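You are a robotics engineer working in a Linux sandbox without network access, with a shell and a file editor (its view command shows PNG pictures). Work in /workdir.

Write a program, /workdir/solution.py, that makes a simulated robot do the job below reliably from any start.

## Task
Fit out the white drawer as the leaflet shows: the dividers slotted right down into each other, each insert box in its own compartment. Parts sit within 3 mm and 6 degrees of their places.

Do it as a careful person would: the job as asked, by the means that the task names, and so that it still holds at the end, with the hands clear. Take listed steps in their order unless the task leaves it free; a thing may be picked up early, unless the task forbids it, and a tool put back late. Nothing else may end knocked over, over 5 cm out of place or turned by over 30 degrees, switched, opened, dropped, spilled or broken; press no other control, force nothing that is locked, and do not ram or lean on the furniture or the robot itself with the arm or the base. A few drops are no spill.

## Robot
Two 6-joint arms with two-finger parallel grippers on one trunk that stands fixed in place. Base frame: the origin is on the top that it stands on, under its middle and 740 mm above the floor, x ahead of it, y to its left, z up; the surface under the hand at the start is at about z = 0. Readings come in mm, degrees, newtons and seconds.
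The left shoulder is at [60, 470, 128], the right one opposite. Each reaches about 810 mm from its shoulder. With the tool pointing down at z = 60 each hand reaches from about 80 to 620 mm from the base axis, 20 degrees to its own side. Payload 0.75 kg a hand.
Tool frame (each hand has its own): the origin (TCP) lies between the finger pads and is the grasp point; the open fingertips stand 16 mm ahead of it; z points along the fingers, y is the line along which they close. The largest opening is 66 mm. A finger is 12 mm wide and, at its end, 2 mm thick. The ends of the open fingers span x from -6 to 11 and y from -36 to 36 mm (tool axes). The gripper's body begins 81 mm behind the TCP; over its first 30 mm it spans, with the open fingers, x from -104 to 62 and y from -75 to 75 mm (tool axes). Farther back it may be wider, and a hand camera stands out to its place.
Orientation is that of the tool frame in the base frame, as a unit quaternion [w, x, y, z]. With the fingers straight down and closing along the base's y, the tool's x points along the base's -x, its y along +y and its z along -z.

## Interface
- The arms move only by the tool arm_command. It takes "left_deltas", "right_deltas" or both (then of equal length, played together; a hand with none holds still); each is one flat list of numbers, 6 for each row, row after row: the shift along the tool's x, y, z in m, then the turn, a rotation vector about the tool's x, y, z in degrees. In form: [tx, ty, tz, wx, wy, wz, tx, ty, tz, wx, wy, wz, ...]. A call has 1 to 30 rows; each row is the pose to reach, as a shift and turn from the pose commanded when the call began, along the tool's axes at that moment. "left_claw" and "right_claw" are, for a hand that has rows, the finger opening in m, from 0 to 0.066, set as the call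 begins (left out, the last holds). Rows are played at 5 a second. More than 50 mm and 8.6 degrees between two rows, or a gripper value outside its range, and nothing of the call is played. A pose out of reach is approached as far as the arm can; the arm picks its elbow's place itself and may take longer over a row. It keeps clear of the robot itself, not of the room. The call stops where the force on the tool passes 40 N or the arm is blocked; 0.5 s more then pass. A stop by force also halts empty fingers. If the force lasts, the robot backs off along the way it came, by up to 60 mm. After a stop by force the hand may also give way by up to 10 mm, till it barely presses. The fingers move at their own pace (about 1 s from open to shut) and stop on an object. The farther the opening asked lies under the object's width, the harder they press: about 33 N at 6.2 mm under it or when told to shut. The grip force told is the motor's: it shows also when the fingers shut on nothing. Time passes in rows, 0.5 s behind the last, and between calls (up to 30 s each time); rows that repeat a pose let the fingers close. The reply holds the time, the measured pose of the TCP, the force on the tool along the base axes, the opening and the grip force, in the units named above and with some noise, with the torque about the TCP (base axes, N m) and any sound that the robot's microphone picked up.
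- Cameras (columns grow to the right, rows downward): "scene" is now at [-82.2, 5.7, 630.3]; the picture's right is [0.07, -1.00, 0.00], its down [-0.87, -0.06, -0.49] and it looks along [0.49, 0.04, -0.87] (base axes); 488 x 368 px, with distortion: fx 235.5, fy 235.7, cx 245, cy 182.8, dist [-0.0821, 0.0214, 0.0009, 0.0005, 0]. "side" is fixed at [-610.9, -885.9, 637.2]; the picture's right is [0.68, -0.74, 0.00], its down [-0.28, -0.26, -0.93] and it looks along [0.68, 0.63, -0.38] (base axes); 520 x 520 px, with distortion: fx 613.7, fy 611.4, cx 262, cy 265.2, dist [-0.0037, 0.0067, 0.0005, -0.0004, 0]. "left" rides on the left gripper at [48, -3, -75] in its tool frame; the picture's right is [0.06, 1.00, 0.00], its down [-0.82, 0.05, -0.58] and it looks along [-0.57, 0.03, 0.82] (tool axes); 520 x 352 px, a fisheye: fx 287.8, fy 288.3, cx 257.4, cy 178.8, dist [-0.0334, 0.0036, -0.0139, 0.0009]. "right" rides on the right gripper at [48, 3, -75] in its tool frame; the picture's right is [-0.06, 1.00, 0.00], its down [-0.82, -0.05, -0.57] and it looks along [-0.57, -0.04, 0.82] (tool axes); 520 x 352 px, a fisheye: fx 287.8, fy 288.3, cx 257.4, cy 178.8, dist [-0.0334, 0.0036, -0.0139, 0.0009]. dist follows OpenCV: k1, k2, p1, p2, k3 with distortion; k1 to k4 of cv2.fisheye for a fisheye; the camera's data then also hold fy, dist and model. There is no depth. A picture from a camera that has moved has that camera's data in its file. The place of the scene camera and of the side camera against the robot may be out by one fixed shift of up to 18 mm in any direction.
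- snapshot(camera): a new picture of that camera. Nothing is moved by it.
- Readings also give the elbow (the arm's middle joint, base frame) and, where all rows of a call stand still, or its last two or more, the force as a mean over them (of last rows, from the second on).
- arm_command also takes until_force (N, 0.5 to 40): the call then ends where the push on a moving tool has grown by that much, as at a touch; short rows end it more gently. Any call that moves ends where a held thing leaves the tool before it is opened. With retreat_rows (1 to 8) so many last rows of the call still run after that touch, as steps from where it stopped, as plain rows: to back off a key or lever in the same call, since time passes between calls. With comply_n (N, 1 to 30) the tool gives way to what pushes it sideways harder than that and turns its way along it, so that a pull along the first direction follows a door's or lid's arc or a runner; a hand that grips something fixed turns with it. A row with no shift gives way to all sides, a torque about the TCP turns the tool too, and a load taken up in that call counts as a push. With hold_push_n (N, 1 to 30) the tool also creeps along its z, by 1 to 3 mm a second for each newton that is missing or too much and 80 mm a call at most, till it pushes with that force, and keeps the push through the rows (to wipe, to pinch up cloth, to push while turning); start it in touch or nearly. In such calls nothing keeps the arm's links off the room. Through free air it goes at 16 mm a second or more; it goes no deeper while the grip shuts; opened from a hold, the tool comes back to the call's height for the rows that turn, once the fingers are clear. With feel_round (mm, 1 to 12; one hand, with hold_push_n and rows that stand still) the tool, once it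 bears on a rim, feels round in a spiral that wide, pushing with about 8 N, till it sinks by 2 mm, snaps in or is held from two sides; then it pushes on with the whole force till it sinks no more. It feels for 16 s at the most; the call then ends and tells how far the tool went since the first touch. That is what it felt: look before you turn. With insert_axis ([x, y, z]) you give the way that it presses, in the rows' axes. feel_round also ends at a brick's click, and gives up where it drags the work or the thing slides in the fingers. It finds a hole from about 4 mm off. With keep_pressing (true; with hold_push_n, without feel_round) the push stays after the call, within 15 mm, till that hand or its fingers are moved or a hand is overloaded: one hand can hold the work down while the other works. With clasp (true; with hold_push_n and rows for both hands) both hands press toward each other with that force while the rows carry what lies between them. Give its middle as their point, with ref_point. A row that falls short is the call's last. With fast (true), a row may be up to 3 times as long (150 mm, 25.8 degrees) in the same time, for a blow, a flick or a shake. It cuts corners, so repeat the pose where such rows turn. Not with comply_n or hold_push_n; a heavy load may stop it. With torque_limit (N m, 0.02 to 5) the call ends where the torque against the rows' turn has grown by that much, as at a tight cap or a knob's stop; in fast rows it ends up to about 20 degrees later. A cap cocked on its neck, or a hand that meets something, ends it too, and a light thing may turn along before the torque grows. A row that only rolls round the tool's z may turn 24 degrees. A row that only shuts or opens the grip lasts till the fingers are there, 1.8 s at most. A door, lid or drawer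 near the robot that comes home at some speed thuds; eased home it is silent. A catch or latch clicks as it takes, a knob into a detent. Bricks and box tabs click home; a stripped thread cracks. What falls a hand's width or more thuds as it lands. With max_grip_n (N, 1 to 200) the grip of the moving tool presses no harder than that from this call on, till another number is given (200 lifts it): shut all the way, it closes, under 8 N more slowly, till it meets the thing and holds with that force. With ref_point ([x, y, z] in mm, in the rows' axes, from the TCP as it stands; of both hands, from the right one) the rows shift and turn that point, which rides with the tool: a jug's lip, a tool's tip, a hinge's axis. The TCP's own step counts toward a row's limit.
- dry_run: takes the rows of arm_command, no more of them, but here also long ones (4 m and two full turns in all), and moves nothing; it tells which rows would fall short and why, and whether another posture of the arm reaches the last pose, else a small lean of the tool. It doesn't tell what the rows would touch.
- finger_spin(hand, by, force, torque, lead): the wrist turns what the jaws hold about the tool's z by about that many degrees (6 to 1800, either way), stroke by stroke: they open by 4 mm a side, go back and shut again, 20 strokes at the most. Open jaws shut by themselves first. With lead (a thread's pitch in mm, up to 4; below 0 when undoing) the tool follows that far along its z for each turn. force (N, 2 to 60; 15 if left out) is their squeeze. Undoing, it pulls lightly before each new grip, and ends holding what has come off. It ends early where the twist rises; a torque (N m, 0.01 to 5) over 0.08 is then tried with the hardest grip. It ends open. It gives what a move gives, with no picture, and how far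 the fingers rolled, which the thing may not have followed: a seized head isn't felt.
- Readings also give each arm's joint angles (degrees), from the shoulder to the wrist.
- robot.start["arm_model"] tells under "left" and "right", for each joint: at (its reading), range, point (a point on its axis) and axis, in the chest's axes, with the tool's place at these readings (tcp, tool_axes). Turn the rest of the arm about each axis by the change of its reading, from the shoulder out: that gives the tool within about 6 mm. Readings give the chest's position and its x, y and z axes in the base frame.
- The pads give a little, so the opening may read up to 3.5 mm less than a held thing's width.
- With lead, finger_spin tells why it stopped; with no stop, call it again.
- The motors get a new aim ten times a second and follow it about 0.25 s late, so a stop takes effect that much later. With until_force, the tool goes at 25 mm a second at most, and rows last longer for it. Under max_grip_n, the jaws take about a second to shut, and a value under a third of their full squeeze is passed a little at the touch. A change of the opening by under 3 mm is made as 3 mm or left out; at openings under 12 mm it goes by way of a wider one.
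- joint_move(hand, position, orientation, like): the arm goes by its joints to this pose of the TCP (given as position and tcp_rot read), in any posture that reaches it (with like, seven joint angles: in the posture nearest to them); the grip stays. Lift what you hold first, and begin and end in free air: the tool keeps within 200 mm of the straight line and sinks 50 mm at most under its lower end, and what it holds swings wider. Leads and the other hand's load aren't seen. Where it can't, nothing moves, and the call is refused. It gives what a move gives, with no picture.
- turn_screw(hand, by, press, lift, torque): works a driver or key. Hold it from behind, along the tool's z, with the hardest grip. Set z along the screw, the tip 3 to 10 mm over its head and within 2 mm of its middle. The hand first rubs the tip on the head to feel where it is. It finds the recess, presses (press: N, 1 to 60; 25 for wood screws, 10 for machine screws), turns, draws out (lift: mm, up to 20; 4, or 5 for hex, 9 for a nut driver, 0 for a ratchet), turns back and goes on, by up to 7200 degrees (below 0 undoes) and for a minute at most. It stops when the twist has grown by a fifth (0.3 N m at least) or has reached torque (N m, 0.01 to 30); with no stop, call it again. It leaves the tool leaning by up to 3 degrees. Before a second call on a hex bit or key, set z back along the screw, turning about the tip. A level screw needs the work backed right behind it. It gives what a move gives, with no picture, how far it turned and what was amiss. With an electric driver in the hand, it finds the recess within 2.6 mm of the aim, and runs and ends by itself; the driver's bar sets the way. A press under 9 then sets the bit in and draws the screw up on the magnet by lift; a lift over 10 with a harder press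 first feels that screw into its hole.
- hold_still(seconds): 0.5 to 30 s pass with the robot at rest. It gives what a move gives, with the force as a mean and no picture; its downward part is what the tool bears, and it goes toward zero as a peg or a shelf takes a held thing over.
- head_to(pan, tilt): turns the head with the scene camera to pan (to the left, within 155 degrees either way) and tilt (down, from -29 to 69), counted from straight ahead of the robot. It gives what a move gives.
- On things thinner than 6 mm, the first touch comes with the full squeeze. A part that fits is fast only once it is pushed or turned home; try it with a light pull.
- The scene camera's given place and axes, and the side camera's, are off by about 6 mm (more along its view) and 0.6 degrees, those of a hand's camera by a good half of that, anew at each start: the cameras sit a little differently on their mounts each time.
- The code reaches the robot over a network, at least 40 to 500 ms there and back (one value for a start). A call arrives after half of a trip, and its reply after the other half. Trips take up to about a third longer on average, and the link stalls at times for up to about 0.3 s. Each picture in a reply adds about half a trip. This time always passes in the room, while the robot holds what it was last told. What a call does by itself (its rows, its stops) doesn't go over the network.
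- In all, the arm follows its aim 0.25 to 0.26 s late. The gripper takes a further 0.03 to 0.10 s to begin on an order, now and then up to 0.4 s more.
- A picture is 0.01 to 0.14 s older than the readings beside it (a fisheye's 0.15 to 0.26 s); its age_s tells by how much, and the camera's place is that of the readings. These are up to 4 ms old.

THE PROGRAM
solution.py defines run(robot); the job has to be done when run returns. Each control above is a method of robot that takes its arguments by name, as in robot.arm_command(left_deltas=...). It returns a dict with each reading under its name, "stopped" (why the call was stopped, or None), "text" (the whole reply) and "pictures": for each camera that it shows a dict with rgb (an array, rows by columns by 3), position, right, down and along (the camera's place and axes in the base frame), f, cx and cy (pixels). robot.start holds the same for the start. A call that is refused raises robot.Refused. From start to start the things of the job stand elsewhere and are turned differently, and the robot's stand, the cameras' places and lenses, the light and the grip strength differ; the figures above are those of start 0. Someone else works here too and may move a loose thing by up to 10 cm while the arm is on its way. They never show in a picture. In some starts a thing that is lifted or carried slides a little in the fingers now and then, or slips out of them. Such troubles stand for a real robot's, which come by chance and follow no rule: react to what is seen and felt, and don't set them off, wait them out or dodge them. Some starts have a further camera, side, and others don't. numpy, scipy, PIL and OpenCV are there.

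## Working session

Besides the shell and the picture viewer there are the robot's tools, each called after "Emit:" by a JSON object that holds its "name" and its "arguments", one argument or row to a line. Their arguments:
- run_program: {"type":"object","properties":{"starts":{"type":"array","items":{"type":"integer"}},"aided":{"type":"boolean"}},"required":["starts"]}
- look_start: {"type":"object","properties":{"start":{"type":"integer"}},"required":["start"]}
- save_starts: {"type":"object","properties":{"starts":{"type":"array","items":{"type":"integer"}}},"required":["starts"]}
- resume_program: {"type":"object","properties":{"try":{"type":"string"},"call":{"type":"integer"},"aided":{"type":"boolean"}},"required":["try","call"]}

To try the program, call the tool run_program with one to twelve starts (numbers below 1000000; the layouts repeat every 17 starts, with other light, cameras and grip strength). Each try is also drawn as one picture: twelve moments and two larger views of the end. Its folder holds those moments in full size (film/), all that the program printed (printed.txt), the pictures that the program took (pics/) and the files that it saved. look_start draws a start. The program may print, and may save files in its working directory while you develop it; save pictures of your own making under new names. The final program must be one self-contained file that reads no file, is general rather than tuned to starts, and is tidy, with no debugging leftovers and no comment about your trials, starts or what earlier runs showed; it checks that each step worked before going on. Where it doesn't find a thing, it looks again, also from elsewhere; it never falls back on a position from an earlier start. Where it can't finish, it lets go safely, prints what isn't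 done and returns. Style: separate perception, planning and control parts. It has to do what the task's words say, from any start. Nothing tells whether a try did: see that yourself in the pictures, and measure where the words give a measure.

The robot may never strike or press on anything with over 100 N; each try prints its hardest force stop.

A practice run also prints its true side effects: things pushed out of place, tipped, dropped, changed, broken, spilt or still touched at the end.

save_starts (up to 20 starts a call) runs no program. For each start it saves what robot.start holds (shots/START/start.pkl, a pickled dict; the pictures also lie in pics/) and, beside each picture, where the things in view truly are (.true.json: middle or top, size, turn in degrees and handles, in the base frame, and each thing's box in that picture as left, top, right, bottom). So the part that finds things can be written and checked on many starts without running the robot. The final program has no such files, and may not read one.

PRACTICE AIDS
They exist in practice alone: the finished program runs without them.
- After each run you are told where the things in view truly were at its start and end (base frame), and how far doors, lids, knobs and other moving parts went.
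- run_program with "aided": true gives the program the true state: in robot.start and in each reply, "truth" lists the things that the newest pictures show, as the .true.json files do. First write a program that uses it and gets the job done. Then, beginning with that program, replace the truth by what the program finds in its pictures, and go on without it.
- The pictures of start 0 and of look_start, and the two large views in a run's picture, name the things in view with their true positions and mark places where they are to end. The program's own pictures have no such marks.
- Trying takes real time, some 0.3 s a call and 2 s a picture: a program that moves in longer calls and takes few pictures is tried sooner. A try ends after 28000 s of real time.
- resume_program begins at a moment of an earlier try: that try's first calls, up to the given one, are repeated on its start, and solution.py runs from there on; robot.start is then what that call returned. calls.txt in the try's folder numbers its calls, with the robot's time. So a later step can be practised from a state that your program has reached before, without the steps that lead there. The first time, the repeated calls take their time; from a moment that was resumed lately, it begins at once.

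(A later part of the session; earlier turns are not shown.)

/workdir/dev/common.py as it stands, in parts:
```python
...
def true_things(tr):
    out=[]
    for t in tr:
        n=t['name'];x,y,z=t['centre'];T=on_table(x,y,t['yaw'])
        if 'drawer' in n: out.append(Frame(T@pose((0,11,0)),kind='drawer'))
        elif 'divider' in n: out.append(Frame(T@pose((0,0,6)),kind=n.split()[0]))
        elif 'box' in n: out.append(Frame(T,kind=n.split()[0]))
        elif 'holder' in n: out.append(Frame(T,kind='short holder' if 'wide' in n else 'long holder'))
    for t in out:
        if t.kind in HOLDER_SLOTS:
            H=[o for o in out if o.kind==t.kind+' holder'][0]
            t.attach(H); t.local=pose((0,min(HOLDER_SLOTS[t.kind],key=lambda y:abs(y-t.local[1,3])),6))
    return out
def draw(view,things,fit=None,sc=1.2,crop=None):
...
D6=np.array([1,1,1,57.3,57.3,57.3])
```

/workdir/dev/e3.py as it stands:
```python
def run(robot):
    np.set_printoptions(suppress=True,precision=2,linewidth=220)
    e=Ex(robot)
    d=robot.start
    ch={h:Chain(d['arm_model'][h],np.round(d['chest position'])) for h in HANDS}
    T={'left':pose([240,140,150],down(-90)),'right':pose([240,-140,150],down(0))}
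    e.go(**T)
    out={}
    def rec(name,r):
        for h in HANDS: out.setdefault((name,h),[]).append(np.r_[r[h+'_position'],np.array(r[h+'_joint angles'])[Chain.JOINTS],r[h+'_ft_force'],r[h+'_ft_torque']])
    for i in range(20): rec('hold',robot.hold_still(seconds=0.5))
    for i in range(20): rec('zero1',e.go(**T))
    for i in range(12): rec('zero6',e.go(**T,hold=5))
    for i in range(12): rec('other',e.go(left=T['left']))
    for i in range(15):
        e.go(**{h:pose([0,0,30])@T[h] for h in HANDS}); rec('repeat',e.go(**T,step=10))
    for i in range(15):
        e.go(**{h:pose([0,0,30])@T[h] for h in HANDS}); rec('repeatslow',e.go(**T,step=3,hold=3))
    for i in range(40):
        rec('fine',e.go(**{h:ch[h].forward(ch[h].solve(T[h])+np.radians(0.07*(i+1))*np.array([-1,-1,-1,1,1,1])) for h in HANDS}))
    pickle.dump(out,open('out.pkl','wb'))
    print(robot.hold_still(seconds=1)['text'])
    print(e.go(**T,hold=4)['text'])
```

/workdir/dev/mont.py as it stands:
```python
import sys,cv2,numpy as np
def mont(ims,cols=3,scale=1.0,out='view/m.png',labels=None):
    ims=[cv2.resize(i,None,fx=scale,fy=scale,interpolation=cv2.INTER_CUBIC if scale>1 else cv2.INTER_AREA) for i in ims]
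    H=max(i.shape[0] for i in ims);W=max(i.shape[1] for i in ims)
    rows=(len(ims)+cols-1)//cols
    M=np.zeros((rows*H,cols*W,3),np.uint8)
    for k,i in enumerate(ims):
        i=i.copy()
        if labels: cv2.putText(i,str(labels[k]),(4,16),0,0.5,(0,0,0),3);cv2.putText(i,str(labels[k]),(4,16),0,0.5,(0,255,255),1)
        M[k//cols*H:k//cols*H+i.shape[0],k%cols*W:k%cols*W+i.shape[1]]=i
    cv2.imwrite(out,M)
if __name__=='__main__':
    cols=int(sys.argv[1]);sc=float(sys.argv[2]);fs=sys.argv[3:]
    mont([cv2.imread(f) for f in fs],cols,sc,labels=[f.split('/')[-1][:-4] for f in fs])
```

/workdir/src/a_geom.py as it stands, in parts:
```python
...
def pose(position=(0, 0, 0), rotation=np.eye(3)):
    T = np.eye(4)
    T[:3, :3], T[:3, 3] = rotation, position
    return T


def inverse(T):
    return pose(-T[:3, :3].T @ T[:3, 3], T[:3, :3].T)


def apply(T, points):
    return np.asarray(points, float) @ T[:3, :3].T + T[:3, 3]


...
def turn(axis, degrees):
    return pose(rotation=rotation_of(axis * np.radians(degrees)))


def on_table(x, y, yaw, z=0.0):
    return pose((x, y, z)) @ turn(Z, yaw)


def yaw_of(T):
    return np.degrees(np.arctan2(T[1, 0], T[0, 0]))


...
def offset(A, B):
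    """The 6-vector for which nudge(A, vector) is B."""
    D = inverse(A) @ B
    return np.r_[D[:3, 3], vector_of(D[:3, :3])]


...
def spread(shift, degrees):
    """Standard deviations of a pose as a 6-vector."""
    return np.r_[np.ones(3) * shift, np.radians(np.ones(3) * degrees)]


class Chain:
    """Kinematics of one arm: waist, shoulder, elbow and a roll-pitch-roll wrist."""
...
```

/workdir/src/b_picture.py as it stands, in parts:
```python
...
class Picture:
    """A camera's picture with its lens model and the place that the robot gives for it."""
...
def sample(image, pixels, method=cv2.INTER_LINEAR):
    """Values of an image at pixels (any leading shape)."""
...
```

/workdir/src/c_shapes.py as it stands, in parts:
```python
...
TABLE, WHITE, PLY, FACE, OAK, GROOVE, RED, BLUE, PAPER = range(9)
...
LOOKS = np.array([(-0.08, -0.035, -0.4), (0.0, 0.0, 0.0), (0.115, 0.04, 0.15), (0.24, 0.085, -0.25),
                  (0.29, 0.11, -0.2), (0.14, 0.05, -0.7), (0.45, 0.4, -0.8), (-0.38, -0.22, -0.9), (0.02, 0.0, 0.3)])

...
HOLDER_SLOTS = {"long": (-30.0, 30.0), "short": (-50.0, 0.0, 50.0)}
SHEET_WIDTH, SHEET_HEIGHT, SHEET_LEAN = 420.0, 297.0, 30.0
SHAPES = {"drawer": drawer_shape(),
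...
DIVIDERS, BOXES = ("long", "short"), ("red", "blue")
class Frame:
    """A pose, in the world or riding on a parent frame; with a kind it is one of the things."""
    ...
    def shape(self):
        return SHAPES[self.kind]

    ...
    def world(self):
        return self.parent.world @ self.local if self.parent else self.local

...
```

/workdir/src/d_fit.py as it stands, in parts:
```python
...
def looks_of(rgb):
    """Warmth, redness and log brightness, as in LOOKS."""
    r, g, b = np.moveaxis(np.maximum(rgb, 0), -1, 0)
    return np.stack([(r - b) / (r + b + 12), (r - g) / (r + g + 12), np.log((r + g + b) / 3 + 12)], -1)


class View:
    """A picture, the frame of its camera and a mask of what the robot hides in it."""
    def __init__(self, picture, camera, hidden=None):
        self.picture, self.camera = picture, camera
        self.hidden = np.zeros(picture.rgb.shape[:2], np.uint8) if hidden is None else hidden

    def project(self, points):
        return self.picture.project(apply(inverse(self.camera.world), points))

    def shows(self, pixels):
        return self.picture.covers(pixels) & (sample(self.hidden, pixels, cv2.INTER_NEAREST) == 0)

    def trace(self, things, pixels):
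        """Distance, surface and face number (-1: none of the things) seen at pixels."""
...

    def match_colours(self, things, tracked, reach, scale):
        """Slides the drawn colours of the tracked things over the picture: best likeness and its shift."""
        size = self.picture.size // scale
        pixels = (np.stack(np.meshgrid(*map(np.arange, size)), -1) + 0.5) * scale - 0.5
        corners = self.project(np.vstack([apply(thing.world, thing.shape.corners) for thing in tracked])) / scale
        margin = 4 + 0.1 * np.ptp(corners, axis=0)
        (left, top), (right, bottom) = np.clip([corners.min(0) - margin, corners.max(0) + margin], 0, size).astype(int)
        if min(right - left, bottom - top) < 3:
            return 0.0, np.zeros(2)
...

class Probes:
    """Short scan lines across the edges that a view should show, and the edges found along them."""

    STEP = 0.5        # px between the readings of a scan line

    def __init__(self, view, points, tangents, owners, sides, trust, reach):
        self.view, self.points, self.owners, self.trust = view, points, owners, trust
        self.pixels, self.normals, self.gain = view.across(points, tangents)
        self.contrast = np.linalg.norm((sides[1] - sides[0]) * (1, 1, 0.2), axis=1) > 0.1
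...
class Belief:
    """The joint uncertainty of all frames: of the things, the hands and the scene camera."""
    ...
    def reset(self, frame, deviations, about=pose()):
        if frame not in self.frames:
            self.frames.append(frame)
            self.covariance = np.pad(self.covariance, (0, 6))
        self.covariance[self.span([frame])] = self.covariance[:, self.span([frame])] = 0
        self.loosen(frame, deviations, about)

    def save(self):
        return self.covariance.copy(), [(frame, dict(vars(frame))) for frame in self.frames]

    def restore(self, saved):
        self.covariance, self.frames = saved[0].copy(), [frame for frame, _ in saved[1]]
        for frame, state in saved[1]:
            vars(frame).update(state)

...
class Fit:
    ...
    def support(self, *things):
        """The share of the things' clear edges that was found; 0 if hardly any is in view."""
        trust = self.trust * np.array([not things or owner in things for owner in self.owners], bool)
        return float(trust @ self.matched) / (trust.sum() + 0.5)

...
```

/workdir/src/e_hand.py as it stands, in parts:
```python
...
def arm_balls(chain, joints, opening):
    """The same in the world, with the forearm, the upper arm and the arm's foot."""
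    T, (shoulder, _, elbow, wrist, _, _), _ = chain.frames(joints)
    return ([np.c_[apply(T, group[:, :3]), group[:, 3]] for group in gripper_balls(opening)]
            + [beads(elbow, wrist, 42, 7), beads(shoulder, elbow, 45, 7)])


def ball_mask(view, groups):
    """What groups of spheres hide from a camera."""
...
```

View /workdir/view/m.png

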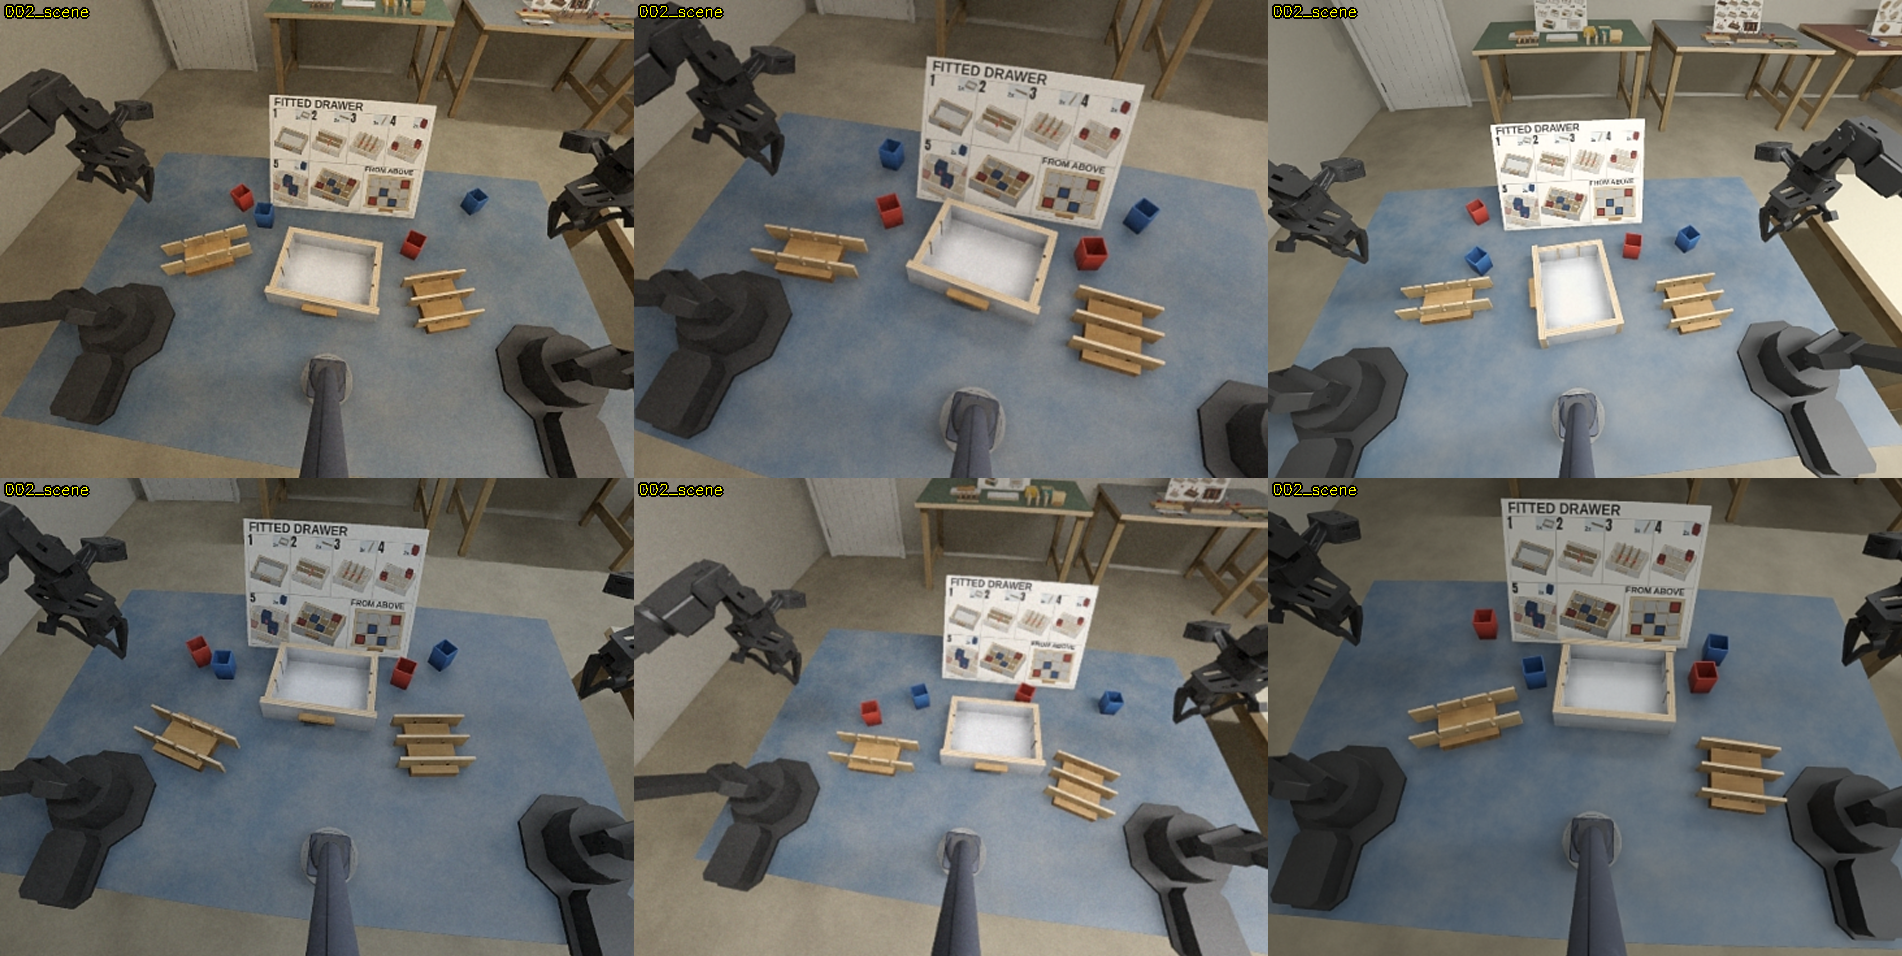

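```bash
cd /workdir && cat > dev/s1.py <<'EOF'
exec(open('/workdir/dev/common.py').read())
ims=[]
for s in (17,20,25,28,30,32):
    log=pickle.load(open(f'runs/005_start{s}/log.pkl','rb'))
    r=log[-1][2]
    tr=r['truth']
    if s==17: print(type(tr), [ (t['name'],t['centre'],t.get('size'),t.get('yaw')) for t in (tr if isinstance(tr,list) else tr['things']) if 'leaf' in t['name'] or 'box' in t['name']])
    tr=tr if isinstance(tr,list) else tr['things']
    things=true_things(tr)
    P=Picture(r['pictures']['scene'])
    cam=Frame(P.given.copy()); v=View(P,cam)
    B=Belief(); B.reset(cam,spread(12,0.7))
    for t in things:
        if t.parent is None: B.reset(t,spread((.5,.5,.01),(.01,.01,.5)))
    t0=time.time()
    f=B.fit([v],things,things,(8,4,3),slide=16)
    print(s,round(time.time()-t0,2),offset(P.given,cam.world)*D6,[ (t.kind[:5],round(f.support(t),2)) for t in things])
    px=np.stack(np.meshgrid(*map(np.arange,P.size)),-1).astype(float)
    _,surf,face=v.trace(things,px)
    L=looks_of(P.rgb)
    G=v.project(np.stack(np.meshgrid(np.arange(150,550,5.),np.arange(-400,400,5.),[0.]),-1).reshape(-1,3))
    print('   table',np.median(sample(L,G),0),*[ (k,np.median(L[cv2.erode((surf==k).astype(np.uint8),np.ones((3,3)))>0],0)) for k in (WHITE,PLY,RED,BLUE)])
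    ims.append(draw(v,things,f,2.4)[150:700,200:1050])
mont(ims,2)
EOF
python dev/s1.py
```

```text
<class 'list'> [('red insert box', [451.0, 290.0, 30.0], [46.0, 46.0, 60.0], 143.0), ('red insert box', [340.0, -191.0, 30.0], [46.0, 46.0, 60.0], -115.0), ('blue insert box', [516.0, -387.0, 30.0], [46.0, 46.0, 60.0], 123.0), ('blue insert box', [394.0, 210.0, 30.0], [46.0, 46.0, 60.0], 0.0)]
17 0.14 [ 1.43 -7.12  4.24 -1.23  0.28  0.14] [('drawe', np.float64(0.98)), ('long', np.float64(0.97)), ('long', np.float64(0.97)), ('short', np.float64(0.91)), ('short', np.float64(0.93)), ('short', np.float64(0.92)), ('red', np.float64(0.96)), ('red', np.float64(0.96)), ('blue', np.float64(0.96)), ('blue', np.float64(0.96)), ('long ', np.float64(0.96)), ('short', np.float64(0.97))]
   table [0.04 0.01 4.83] (1, array([0.05, 0.02, 5.26], dtype=float32)) (2, array([0.18, 0.07, 5.25], dtype=float32)) (6, array([0.57, 0.47, 4.19], dtype=float32)) (7, array([-0.37, -0.2 ,  4.16], dtype=float32))
20 0.17 [ 4.98 -5.7  11.48 -1.08  0.19 -0.16] [('drawe', np.float64(0.99)), ('long', np.float64(0.97)), ('long', np.float64(0.97)), ('short', np.float64(0.98)), ('short', np.float64(0.98)), ('short', np.float64(0.97)), ('red', np.float64(0.96)), ('red', np.float64(0.97)), ('blue', np.float64(0.95)), ('blue', np.float64(0.97)), ('long ', np.float64(0.97)), ('short', np.float64(0.9))]
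   table [-0.02 -0.01  4.86] (1, array([0.02, 0.01, 5.22], dtype=float32)) (2, array([0.15, 0.06, 5.26], dtype=float32)) (6, array([0.53, 0.46, 4.19], dtype=float32)) (7, array([-0.4 , -0.21,  4.19], dtype=float32))
25 0.12 [ 7.04 -8.78 -0.17 -0.47 -0.06 -0.26] [('drawe', np.float64(0.98)), ('long', np.float64(0.96)), ('long', np.float64(0.96)), ('short', np.float64(0.93)), ('short', np.float64(0.93)), ('short', np.float64(0.93)), ('red', np.float64(0.95)), ('red', np.float64(0.96)), ('blue', np.float64(0.94)), ('blue', np.float64(0.96)), ('long ', np.float64(0.96)), ('short', np.float64(0.96))]
   table [-0.06 -0.03  5.06] (1, array([ 0.  , -0.  ,  5.48], dtype=float32)) (2, array([0.11, 0.04, 5.44], dtype=float32)) (6, array([0.47, 0.41, 4.58], dtype=float32)) (7, array([-0.41, -0.23,  4.51], dtype=float32))
28 0.13 [-2.93 -5.68  4.85 -0.43  0.17 -0.16] [('drawe', np.float64(0.98)), ('long', np.float64(0.94)), ('long', np.float64(0.89)), ('short', np.float64(0.95)), ('short', np.float64(0.94)), ('short', np.float64(0.95)), ('red', np.float64(0.96)), ('red', np.float64(0.97)), ('blue', np.float64(0.94)), ('blue', np.float64(0.97)), ('long ', np.float64(0.97)), ('short', np.float64(0.96))]
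   table [-0.09 -0.05  4.78] (1, array([-0.03, -0.01,  5.08], dtype=float32)) (2, array([0.09, 0.03, 5.13], dtype=float32)) (6, array([0.49, 0.44, 4.07], dtype=float32)) (7, array([-0.45, -0.25,  4.16], dtype=float32))
30 0.11 [ 5.53 -6.92 -0.55 -0.07 -0.31  0.02] [('drawe', np.float64(0.99)), ('long', np.float64(0.96)), ('long', np.float64(0.95)), ('short', np.float64(0.94)), ('short', np.float64(0.94)), ('short', np.float64(0.95)), ('red', np.float64(0.95)), ('red', np.float64(0.92)), ('blue', np.float64(0.96)), ('blue', np.float64(0.96)), ('short', np.float64(0.9)), ('long ', np.float64(0.94))]
   table [-0.06 -0.03  4.98] (1, array([0.  , 0.  , 5.38], dtype=float32)) (2, array([0.11, 0.04, 5.38], dtype=float32)) (6, array([0.51, 0.44, 4.38], dtype=float32)) (7, array([-0.41, -0.22,  4.47], dtype=float32))
32 0.15 [-4.61 -9.64 -4.37 -0.56  0.46  0.11] [('drawe', np.float64(0.98)), ('long', np.float64(0.94)), ('long', np.float64(0.98)), ('short', np.float64(0.98)), ('short', np.float64(0.98)), ('short', np.float64(0.95)), ('red', np.float64(0.97)), ('red', np.float64(0.97)), ('blue', np.float64(0.91)), ('blue', np.float64(0.97)), ('long ', np.float64(0.96)), ('short', np.float64(0.97))]
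   table [-0.07 -0.04  4.72] (1, array([-0.01, -0.01,  5.04], dtype=float32)) (2, array([0.12, 0.04, 5.15], dtype=float32)) (6, array([0.5 , 0.44, 4.02], dtype=float32)) (7, array([-0.44, -0.24,  4.03], dtype=float32))
```

View /workdir/view/m.png

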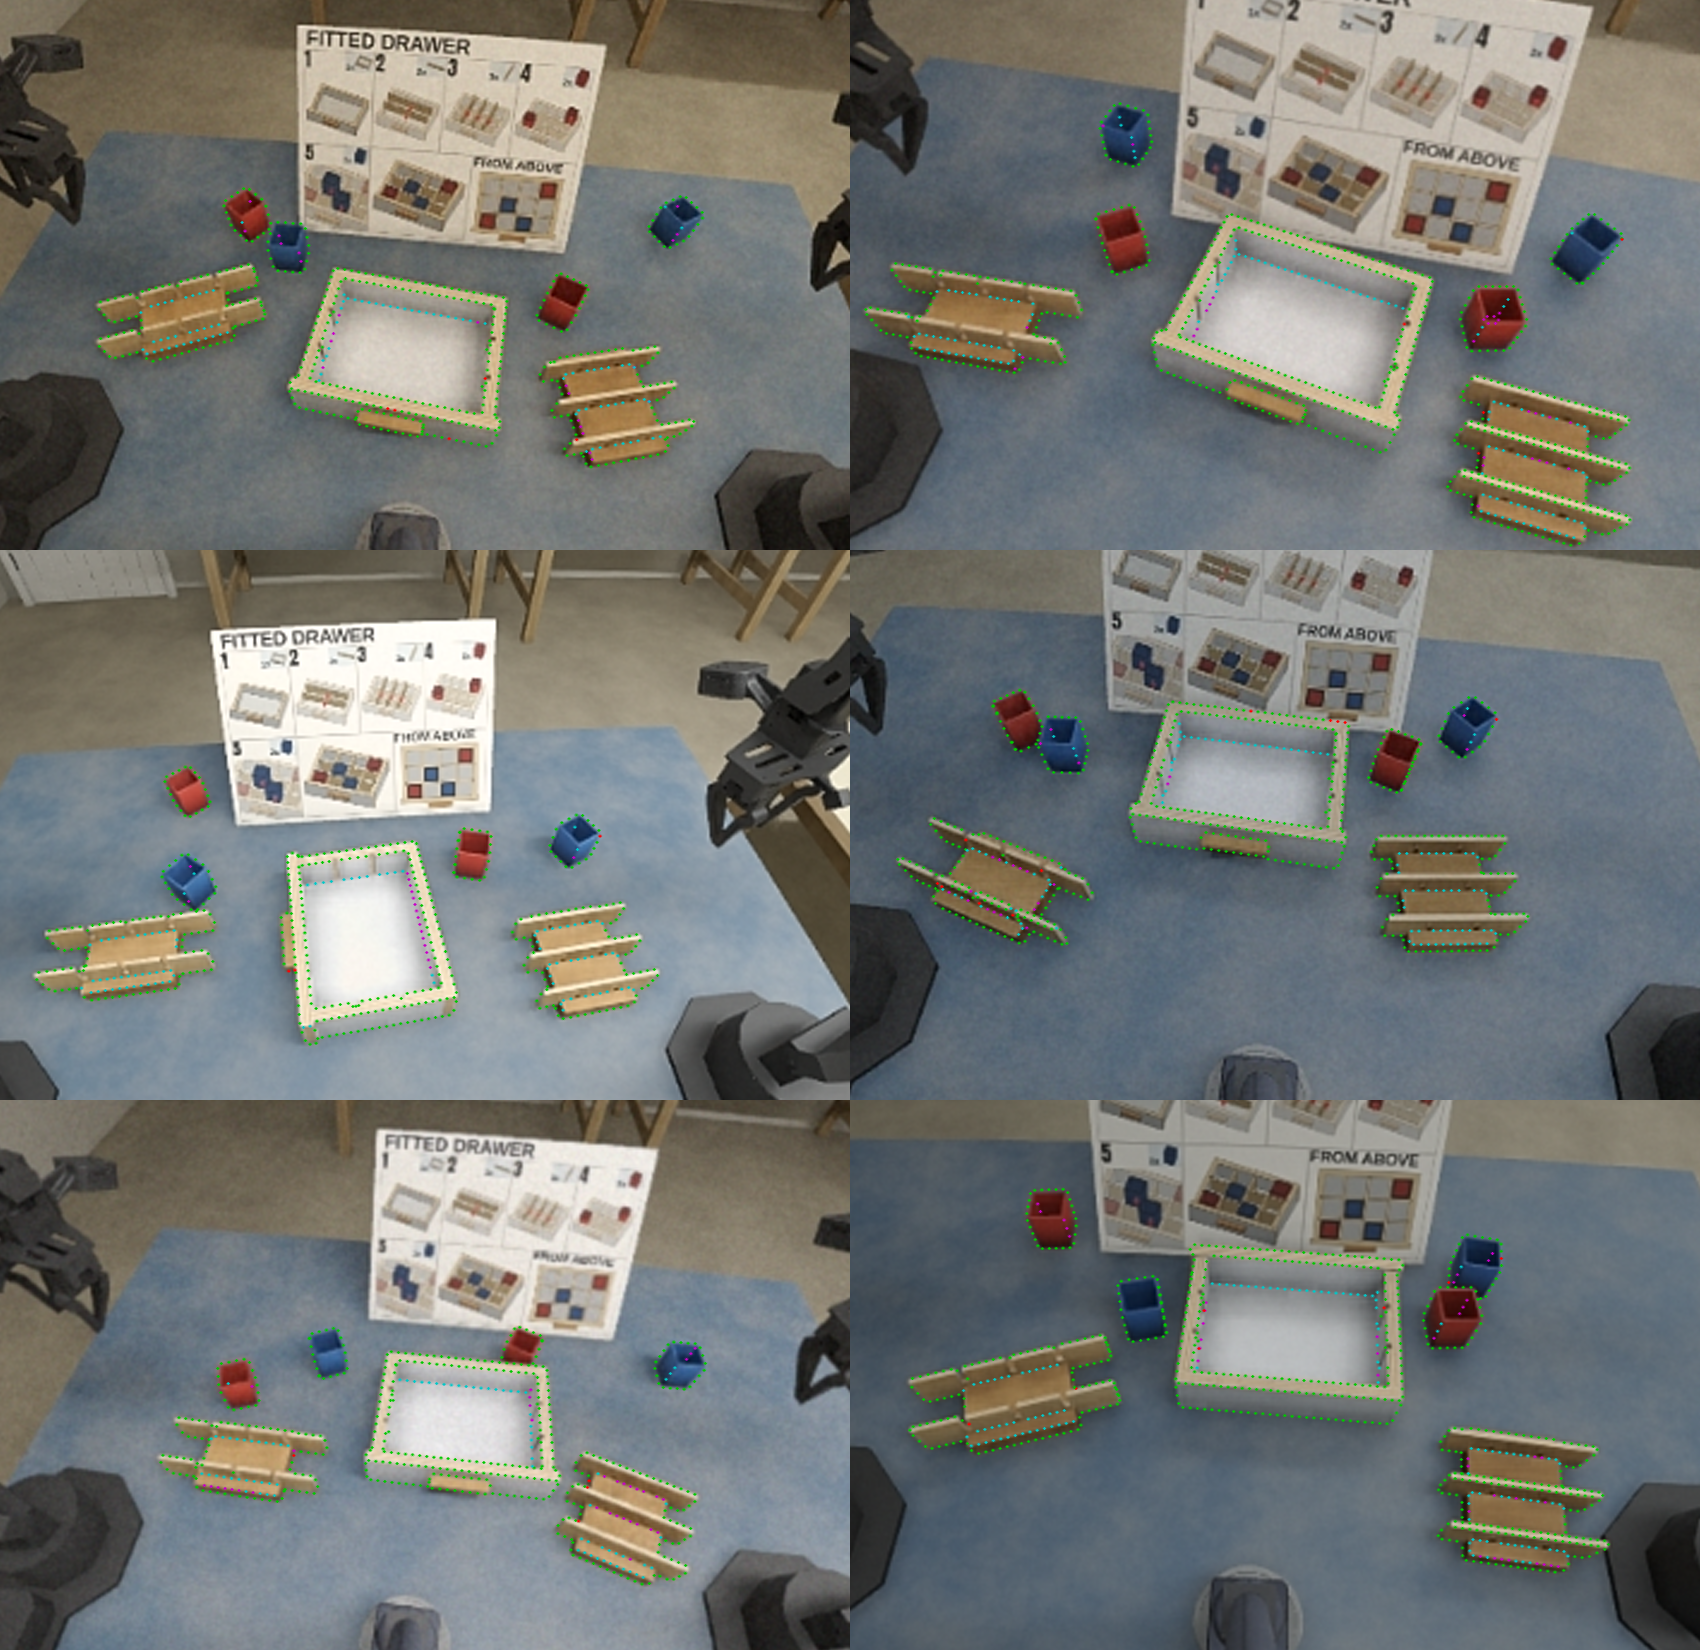

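```bash
cd /workdir && cat > dev/s2.py <<'EOF'
exec(open('/workdir/dev/common.py').read())
from scipy.optimize import least_squares
ims=[]
for s in (17,20,25,28,30,32):
    log=pickle.load(open(f'runs/005_start{s}/log.pkl','rb'))
    r=log[-1][2]
    tr=r['truth']
    things=true_things(tr)
    lf=[t for t in tr if t['size'][0]>400 or t['size'][1]>400]
    print(lf)
    P=Picture(r['pictures']['scene'])
    cam=Frame(P.given.copy()); v=View(P,cam)
    B=Belief(); B.reset(cam,spread(12,0.7))
    for t in things:
        if t.parent is None: B.reset(t,spread((.5,.5,.01),(.01,.01,.5)))
    f=B.fit([v],things,things,(8,4,3),slide=16)
    # corners by hand from the montage
    C={17:[(297,25),(605,44),(565,251),(302,232)],25:[(212,630-550),(495,619-550),(489,810-550),(238,824-550)],30:[(377,1131-1100),(657,1148-1100),(611,1340-1100),(368,1317-1100)]}
    if s in C:
        px=(np.array(C[s],float)+(200,150)+.5)/2.4-.5
        t=lf[0];T0=on_table(t['centre'][0],t['centre'][1],t['yaw'])
        def res(p):
            return (v.project(apply(T0@on_table(p[5],0,p[6]),[(-p[0]/2,p[3],p[4]),(p[0]/2,p[3],p[4]),(p[0]/2,p[1],p[2]),(-p[0]/2,p[1],p[2])]))-px).ravel()
        o=least_squares(lambda p:np.r_[res(p),p[0]-420],[420,-90,0,50,265,0,0]); print(o.x,o.fun, np.hypot(o.x[3]-o.x[1],o.x[4]-o.x[2]),np.degrees(np.arctan2(o.x[3]-o.x[1],o.x[4]-o.x[2])))
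EOF
python dev/s2.py; python - <<'EOF'
import cv2,sys
sys.path.insert(0,'/workdir/dev')
from mont import mont
import glob
fs=sorted(glob.glob('/workdir/shots/*/pics/000_side.png'))[:4]+sorted(glob.glob('/workdir/runs/005_start30/film/*'))[-2:]
print(fs)
mont([cv2.resize(cv2.imread(f),(620,620)) for f in fs],3,1,out='/workdir/view/m.png')
EOF
```

```text
[]
['/workdir/shots/0/pics/000_side.png', '/workdir/shots/1/pics/000_side.png', '/workdir/shots/10/pics/000_side.png', '/workdir/shots/11/pics/000_side.png', '/workdir/runs/005_start30/film/10_3s.png', '/workdir/runs/005_start30/film/11_3s.png']Traceback (most recent call last):
  File "/workdir/dev/s2.py", line 21, in <module>
    t=lf[0];T0=on_table(t['centre'][0],t['centre'][1],t['yaw'])
      ~~^^^
IndexError: list index out of range
```

View /workdir/view/m.png

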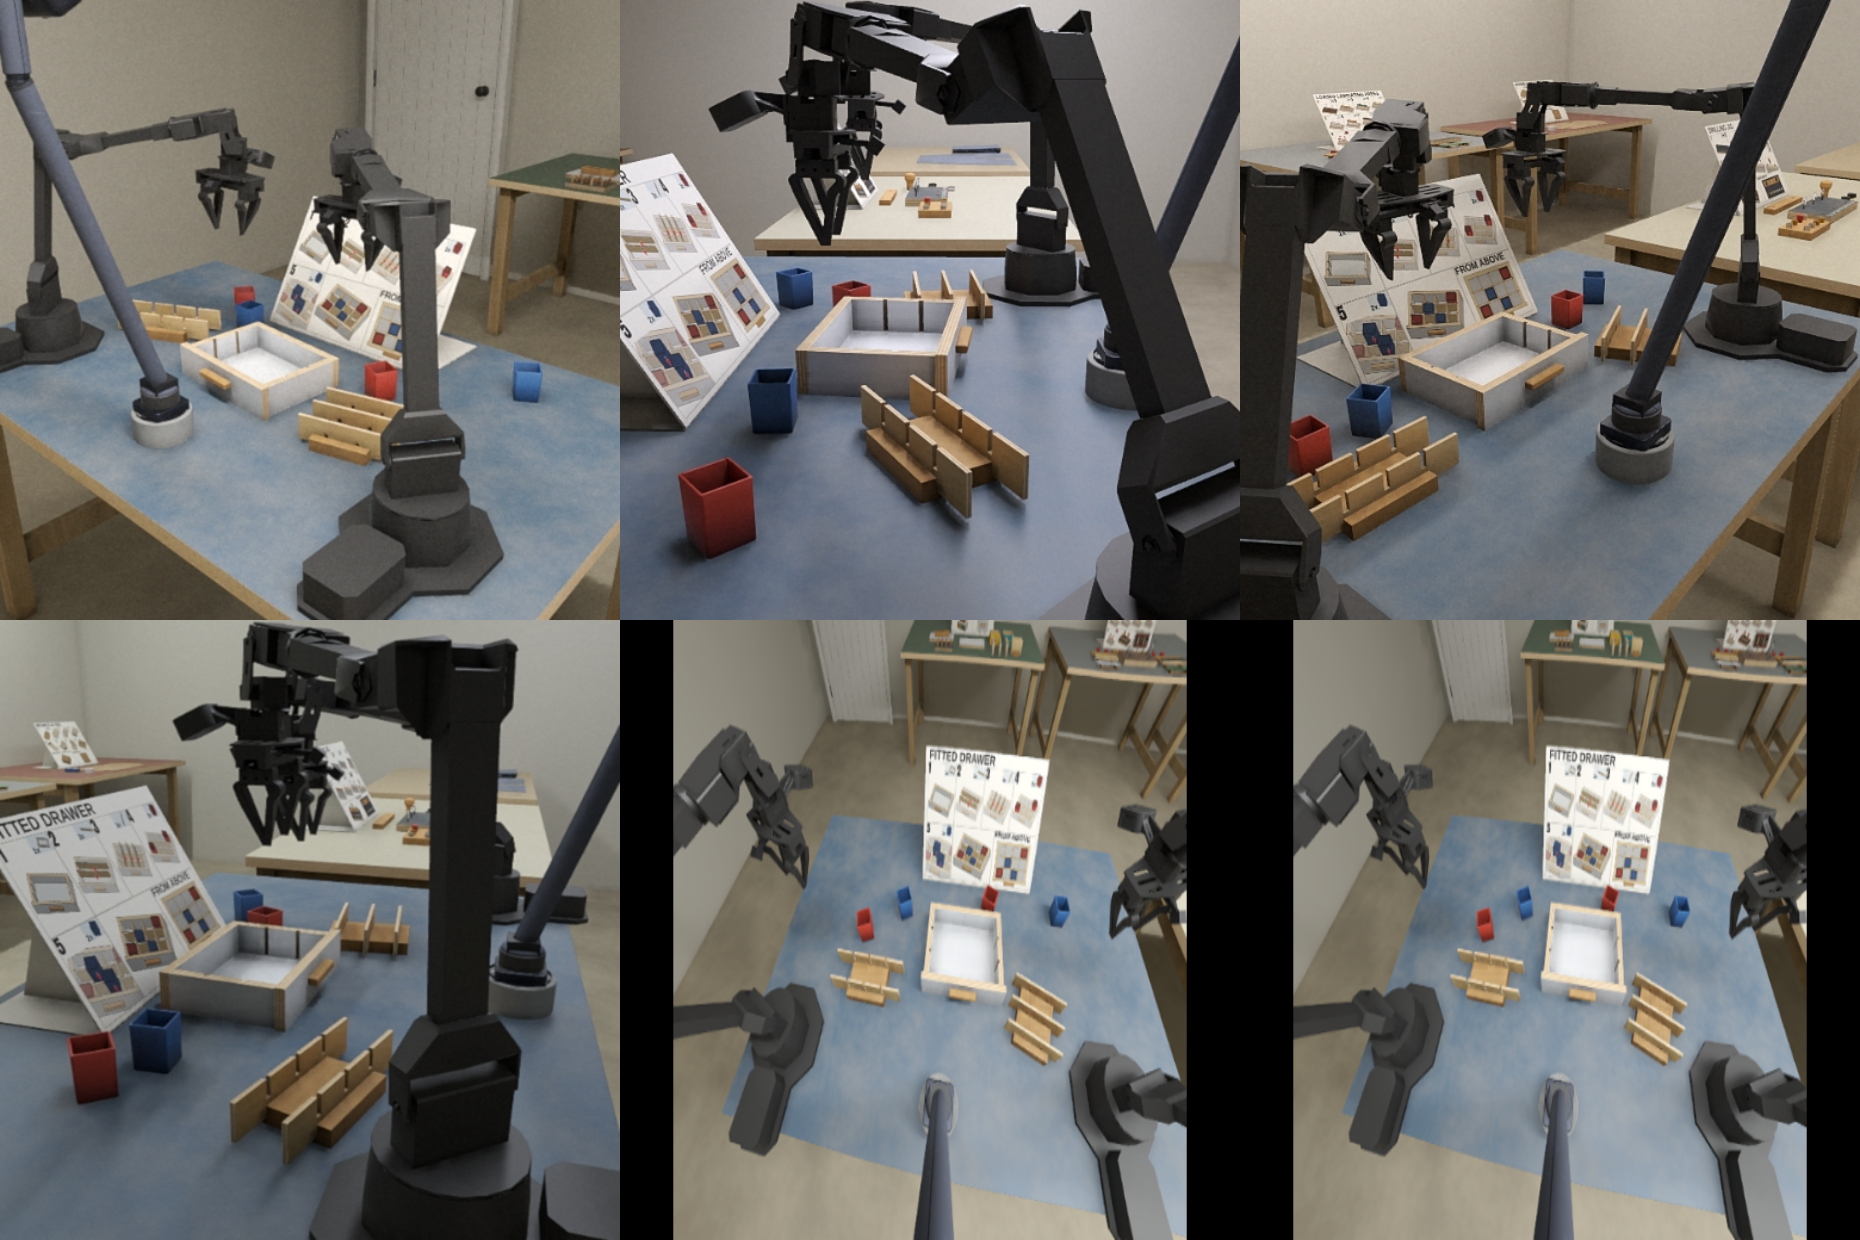

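```bash
cd /workdir && sed -i 's/lf=\[t for t in tr if/lf=[t for t in truth(s%17) if/' dev/s2.py && python dev/s2.py; cat shots/0/pics/000_scene.true.json | head -c 600
```

```text
[{'name': 'leaflet', 'centre': [549.0, 0.0, 133.0], 'size': [420.0, 193.0, 265.0], 'yaw': -90.0, 'tilt': 0, 'foot_top_z': [0.0, 265.0], 'box': [12, 116, 273, 384]}]
[420.   -94.59   0.17  58.19 261.39   1.53   1.25] [ 0.16  0.24  0.15 -0.21 -0.15 -0.   -0.19 -0.03  0.  ] 302.6207895077268 30.321315989483754
[{'name': 'leaflet', 'centre': [533.0, 11.0, 133.0], 'size': [420.0, 193.0, 265.0], 'yaw': -89.0, 'tilt': 0, 'foot_top_z': [0.0, 265.0], 'box': [-3, 134, 305, 394]}]
[{'name': 'leaflet', 'centre': [602.0, -12.0, 133.0], 'size': [420.0, 193.0, 265.0], 'yaw': -89.0, 'tilt': 0, 'foot_top_z': [0.0, 265.0], 'box': [31, 187, 316, 380]}]
[420.   -91.85  -0.59  59.52 260.76   2.08  -0.73] [-0.07  0.04 -0.07 -0.03  0.08  0.1   0.07 -0.1   0.  ] 302.0258956158359 30.076905451068054
[{'name': 'leaflet', 'centre': [599.0, 50.0, 133.0], 'size': [420.0, 193.0, 265.0], 'yaw': -90.0, 'tilt': 0, 'foot_top_z': [0.0, 265.0], 'box': [22, 179, 309, 392]}]
[{'name': 'leaflet', 'centre': [604.0, -91.0, 133.0], 'size': [420.0, 193.0, 265.0], 'yaw': -89.0, 'tilt': 0, 'foot_top_z': [0.0, 265.0], 'box': [1, 172, 249, 405]}]
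[420.   -95.98   4.16  56.83 261.92  -1.02  -0.21] [-0.23 -0.74 -0.15  0.68  0.13 -0.33  0.28  0.37  0.  ] 299.64699073597285 30.661079623763648
[{'name': 'leaflet', 'centre': [549.0, 0.0, 133.0], 'size': [420.0, 193.0, 265.0], 'yaw': -90.0, 'tilt': 0, 'foot_top_z': [0.0, 265.0], 'box': [12, 139, 334, 407]}]
{"time_s": 0.0, "things": [{"name": "white drawer", "centre": [232.0, 21.0, 31.0], "size": [252.0, 202.0, 62.0], "yaw": -96.0, "tilt": 0, "foot_top_z": [0.0, 62.0], "box": [192, 157, 291, 236]}, {"name": "long divider", "centre": [242.0, 324.0, 29.0], "size": [218.0, 6.0, 45.0], "yaw": -66.0, "tilt": 0, "foot_top_z": [6.0, 51.0], "box": [103, 171, 180, 202]}, {"name": "long divider", "centre": [296.0, 348.0, 29.0], "size": [218.0, 6.0, 45.0], "yaw": -66.0, "tilt": 0, "foot_top_z": [6.0, 51.0], "box": [102, 157, 177, 185]}, {"name": "short divider", "centre": [154.0, -259.0, 29.0], "size": [154
```

```bash
cd /workdir && python - <<'EOF'
import re
p='src/c_shapes.py'; s=open(p).read()
s=s.replace("(0.45, 0.4, -0.8), (-0.38, -0.22, -0.9), (0.02, 0.0, 0.3)","(0.5, 0.43, -0.95), (-0.41, -0.23, -0.95), (0.04, 0.01, -0.05)")
s=s.replace("420.0, 297.0, 30.0","420.0, 302.0, 30.0")
open(p,'w').write(s)
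p='src/d_fit.py'; s=open(p).read()
a=s.index("    def match_colours"); b=s.index("class Probes")
s=s[:a]+'''    def on_level(self, pixels, height):
        """The points at a height that are seen at pixels."""
        C = self.camera.world
        rays = self.picture.rays(pixels) @ C[:3, :3].T
        return C[:3, 3] + rays * (height - C[2, 3]) / np.minimum(rays[..., 2:], -1e-3)

    def coarse(self, scale):
        """Pixels, looks and validity of the picture at a coarser scale."""
        if scale not in self._coarse:
            size = self.picture.size // scale
            pixels = (np.stack(np.meshgrid(*map(np.arange, size)), -1) + 0.5) * scale - 0.5
            looks = looks_of(cv2.resize(self.picture.rgb, tuple(size), interpolation=cv2.INTER_AREA))
            self._coarse[scale] = pixels, looks - np.median(looks, (0, 1)), self.shows(pixels).astype(np.float32)
        return self._coarse[scale]

    def match_colours(self, things, tracked, reach, scale):
        """Slides the drawn colours of the tracked things over the picture: best likeness and its shift."""
        pixels, seen, shown = self.coarse(scale)
        corners = self.project(np.vstack([apply(thing.world, thing.shape.corners) for thing in tracked])) / scale
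        margin = 4 + 0.1 * np.ptp(corners, axis=0)
        (left, top), (right, bottom) = np.clip([corners.min(0) - margin, corners.max(0) + margin],
                                               0, shown.shape[::-1]).astype(int)
        if min(right - left, bottom - top) < 3:
            return 0.0, np.zeros(2)
        _, surface, face = self.trace(things, pixels[top:bottom, left:right])
        mine = np.isin(face // 3, [things.index(thing) for thing in tracked]).astype(np.uint8)
        if not mine.any():
            return 0.0, np.zeros(2)
        region = cv2.dilate(mine, np.ones((7, 7), np.uint8)).astype(np.float32)
        pad = reach // scale
        window = np.s_[top:bottom + 2 * pad, left:right + 2 * pad]
        shown = np.pad(shown, pad)[window]

        def total(a, b):
            return cv2.matchTemplate(np.float32(shown * a), np.float32(region * b), cv2.TM_CCORR)

        count = total(1, 1) + 1
        both = seen_only = drawn_only = 0
        for channel, weight in enumerate((1.0, 1.0, 0.2)):
            a, b = np.pad(seen[..., channel], pad)[window] * weight, LOOKS[surface, channel] * weight
            sum_a, sum_b = total(a, 1), total(1, b)
            both = both + total(a, b) - sum_a * sum_b / count
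            seen_only = seen_only + total(a * a, 1) - sum_a ** 2 / count
            drawn_only = drawn_only + total(1, b * b) - sum_b ** 2 / count
        score = both / (np.sqrt(np.maximum(seen_only * drawn_only, 0)) * 0.8 + 0.2 * drawn_only + 0.05)
        score *= (count / count.max()) ** 0.15
        return score.max(), (np.array(np.unravel_index(score.argmax(), score.shape))[::-1] - pad) * scale


'''+s[b:]
s=s.replace("if hidden is None else hidden\n","if hidden is None else hidden\n        self._coarse = {}\n")
open(p,'w').write(s)
EOF
cat > src/f_survey.py <<'EOF'


# ======================================================================
# Perception: finding things on the table and reading the leaflet
# ======================================================================

STANDING = np.array([1, 1, 0.002, 0.002, 0.002, 1])      # what may vary of a thing that stands on a level top
SHEET_POSTURE = turn(X, -SHEET_LEAN)
PLAN_CENTRE, PLAN_PITCH = np.array([131.0, 62.0]), 31.0      # the plan from above, on the sheet


def search_table(belief, view, others, group, postures, yaws):
    """Looks all over the table for group[0] with what rides on it and leaves it at its likeliest place.

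    Gives how well it fits there, from 0 to 1.
    """
    root = group[0]
    scale = 2 if root.kind in BOXES + DIVIDERS else 4
    step = yaws[1] - yaws[0]

    def slid(x, y, yaw, posture, things, reach, scale):
        root.local = on_table(x, y, yaw) @ postures[posture]
        likeness, shift = view.match_colours(things, group, reach, scale)
        middle = apply(root.local, root.shape.extent.mean(0))
        dx, dy, _ = view.on_level(view.project(middle) + shift, middle[2]) - middle
        return likeness, x + dx, y + dy, yaw, posture

    def leading(tries, count):
        kept = []
        for new in sorted(tries, reverse=True):
            if len(kept) < count and all(new[3:] != old[3:] or np.hypot(*np.subtract(new, old)[1:3]) > 30 for old in kept):
                kept.append(new)
        return [found[1:] for found in kept]

    free = View(view.picture, view.camera, view.hidden | explained(view, others))
    spots = itertools.product((130, 330, 530), range(-400, 401, 200), yaws, range(len(postures)))
    rough = leading([slid(*spot, group, 48, scale) for spot in spots], 10) if 0 else None
    view, whole = free, view
    rough = leading([slid(*spot, group, 48, scale) for spot in spots], 10)
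    view = whole
    rough = [slid(*spot, others + group, 16, scale)[1:] for spot in rough]
    fine = leading([slid(x, y, yaw + change, posture, others + group, 8, scale // 2)
                    for x, y, yaw, posture in rough for change in (-step / 3, 0, step / 3)], 6)
    belief.reset(root, STANDING)
    start, results = belief.save(), []
    for x, y, yaw, posture in fine:
        belief.restore(start)
        root.local = on_table(x, y, yaw) @ postures[posture]
        belief.reset(root, spread(8, 5) * STANDING, inverse(postures[posture]))
        fit = belief.fit([view], others + group, group, (6, 3, 3))
        results.append((fit.support() * view.match_colours(others + group, group, 0, 1)[0], fit.support(), belief.save()))
    merit, support, best = max(results, key=lambda result: result[0])
    belief.restore(best)
    return merit, support


def explained(view, things):
    """Mask of the pixels that show known things; the foot of the leaflet is left out, as things stand before it."""
    pixels = view.coarse(2)[0]
    distance, surface, _ = view.trace(things, pixels)
    beyond = distance > np.linalg.norm(view.on_level(pixels, 15.0) - view.camera.world[:3, 3], axis=-1)
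    mask = np.isfinite(distance) & ~((surface == PAPER) & beyond)
    return cv2.dilate(cv2.resize(mask.astype(np.uint8), tuple(view.picture.size)), np.ones((3, 3), np.uint8))
EOF
cat > dev/s3.py <<'EOF'
exec(open('/workdir/dev/common.py').read())
ims=[]
def survey(P,hid=None):
    cam=Frame(P.given.copy()); v=View(P,cam)
    if hid: v.hidden=ball_mask(v,hid)
    B=Belief(); B.reset(cam,spread(10,0.7)); things=[]; out=[]
    for kind in ('drawer','leaflet','long holder','short holder','red','red','blue','blue'):
        t0=time.time()
        root=Frame(pose(),kind=kind); g=[root]
        if 'holder' in kind: g+=[Frame(pose((0,y,6)),root,kind.split()[0]) for y in HOLDER_SLOTS[kind.split()[0]]]
        yaws={'leaflet':range(-135,-44,15),'drawer':range(0,360,15),'red':(0,30,60),'blue':(0,30,60)}.get(kind,range(0,180,15))
        m=search_table(B,v,things,g,[SHEET_POSTURE if kind=='leaflet' else pose()],yaws)
        things+=g; out.append((root,m,time.time()-t0))
    f=B.fit([v],things,things,(3,3))
    return v,things,f,out
def report(s,out,tt):
    L=[]
    for root,m,dt in out:
        c=[t for t in tt if t.kind==root.kind]
        if c:
            t=min(c,key=lambda t:gap(t.world,root.world)[0]); per={'drawer':360,'red':90,'blue':90}.get(root.kind,180)
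            L.append('%s %.2f/%.2f %.0f %.0f (%.1fs)'%(root.kind[:2],*m,gap(t.world,root.world)[0],(yaw_of(root.world)-yaw_of(t.world)+per/2)%per-per/2,dt))
        else: L.append('%s %.2f/%.2f (%.1fs)'%(root.kind[:2],*m,dt))
    print(s,' | '.join(L))
if __name__=='__main__':
  for s in (17,20,25,28,30,32):
    log=pickle.load(open(f'runs/005_start{s}/log.pkl','rb'))
    r=log[-1][2]; g=log[0][2]; st=start(s%17)
    hid=sum([arm_balls(Chain(st['arm_model'][h],np.round(st['chest position'])),np.radians(g[h+'_joint angles'])[Chain.JOINTS],66) for h in HANDS],[])
    v,things,f,out=survey(Picture(r['pictures']['scene']),hid)
    report(s,out,true_things(r['truth']))
    ims.append(draw(v,things,f,1.3))
    lf=[t for t in things if t.kind=='leaflet'][0]
    G=np.stack(np.meshgrid(np.arange(-210,210,.6667),[0.],np.arange(302,0,-.6667)),-1)[0].transpose(1,0,2)
    if s in (17,28,30): ims.append(np.clip(sample(v.picture.rgb,v.project(apply(lf.world,G)),cv2.INTER_CUBIC)[...,::-1],0,255).astype(np.uint8))
  mont(ims,3)
EOF
python dev/s3.py
```

```text
17 dr 0.80/0.98 15 2 (2.6s) | le 0.20/0.52 (1.4s) | lo 0.90/0.99 17 2 (1.1s) | sh 0.85/0.97 18 1 (1.2s) | re 0.86/0.96 23 -4 (0.6s) | re 0.85/0.96 20 1 (0.5s) | bl 0.81/0.95 21 10 (0.5s) | bl 0.82/0.96 26 9 (0.5s)
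20 dr 0.79/0.99 15 1 (3.2s) | le 0.24/0.56 (1.5s) | lo 0.92/0.99 16 1 (1.4s) | sh 0.88/0.98 9 0 (1.8s) | re 0.86/0.97 15 -1 (0.8s) | re 0.83/0.97 11 -0 (0.9s) | bl 0.81/0.97 18 5 (0.7s) | bl 0.80/0.97 13 3 (0.7s)
25 dr 0.80/0.98 5 -0 (4.1s) | le 0.09/0.27 (1.7s) | lo 0.89/0.99 2 -1 (1.1s) | sh 0.85/0.99 10 -1 (1.2s) | re 0.85/0.96 6 -6 (0.5s) | re 0.84/0.97 8 -2 (0.6s) | bl 0.82/0.96 4 -5 (0.6s) | bl 0.80/0.96 10 8 (0.6s)
28 dr 0.73/0.98 6 -0 (3.5s) | le 0.24/0.65 (1.7s) | lo 0.87/0.96 2 -1 (1.4s) | sh 0.86/0.99 4 -0 (1.4s) | re 0.84/0.97 2 1 (0.7s) | re 0.76/0.88 1 -2 (0.6s) | bl 0.85/0.96 1 6 (0.6s) | bl 0.82/0.96 5 6 (0.7s)
30 dr 0.65/0.97 13 -1 (3.3s) | le 0.14/0.35 (1.5s) | lo 0.87/0.99 4 -0 (1.1s) | sh 0.83/0.97 12 -1 (1.0s) | re 0.84/0.96 2 4 (0.5s) | re 0.80/0.94 13 4 (0.6s) | bl 0.81/0.97 5 -4 (0.6s) | bl 0.77/0.96 14 -12 (0.6s)
32 dr 0.70/0.98 4 -0 (3.4s) | le 0.31/0.73 (1.7s) | lo 0.92/0.99 1 0 (1.7s) | sh 0.89/0.99 4 1 (1.6s) | re 0.85/0.97 1 5 (0.7s) | re 0.84/0.97 5 -3 (0.8s) | bl 0.80/0.96 1 1 (0.7s) | bl 0.78/0.92 1 -8 (0.7s)
```

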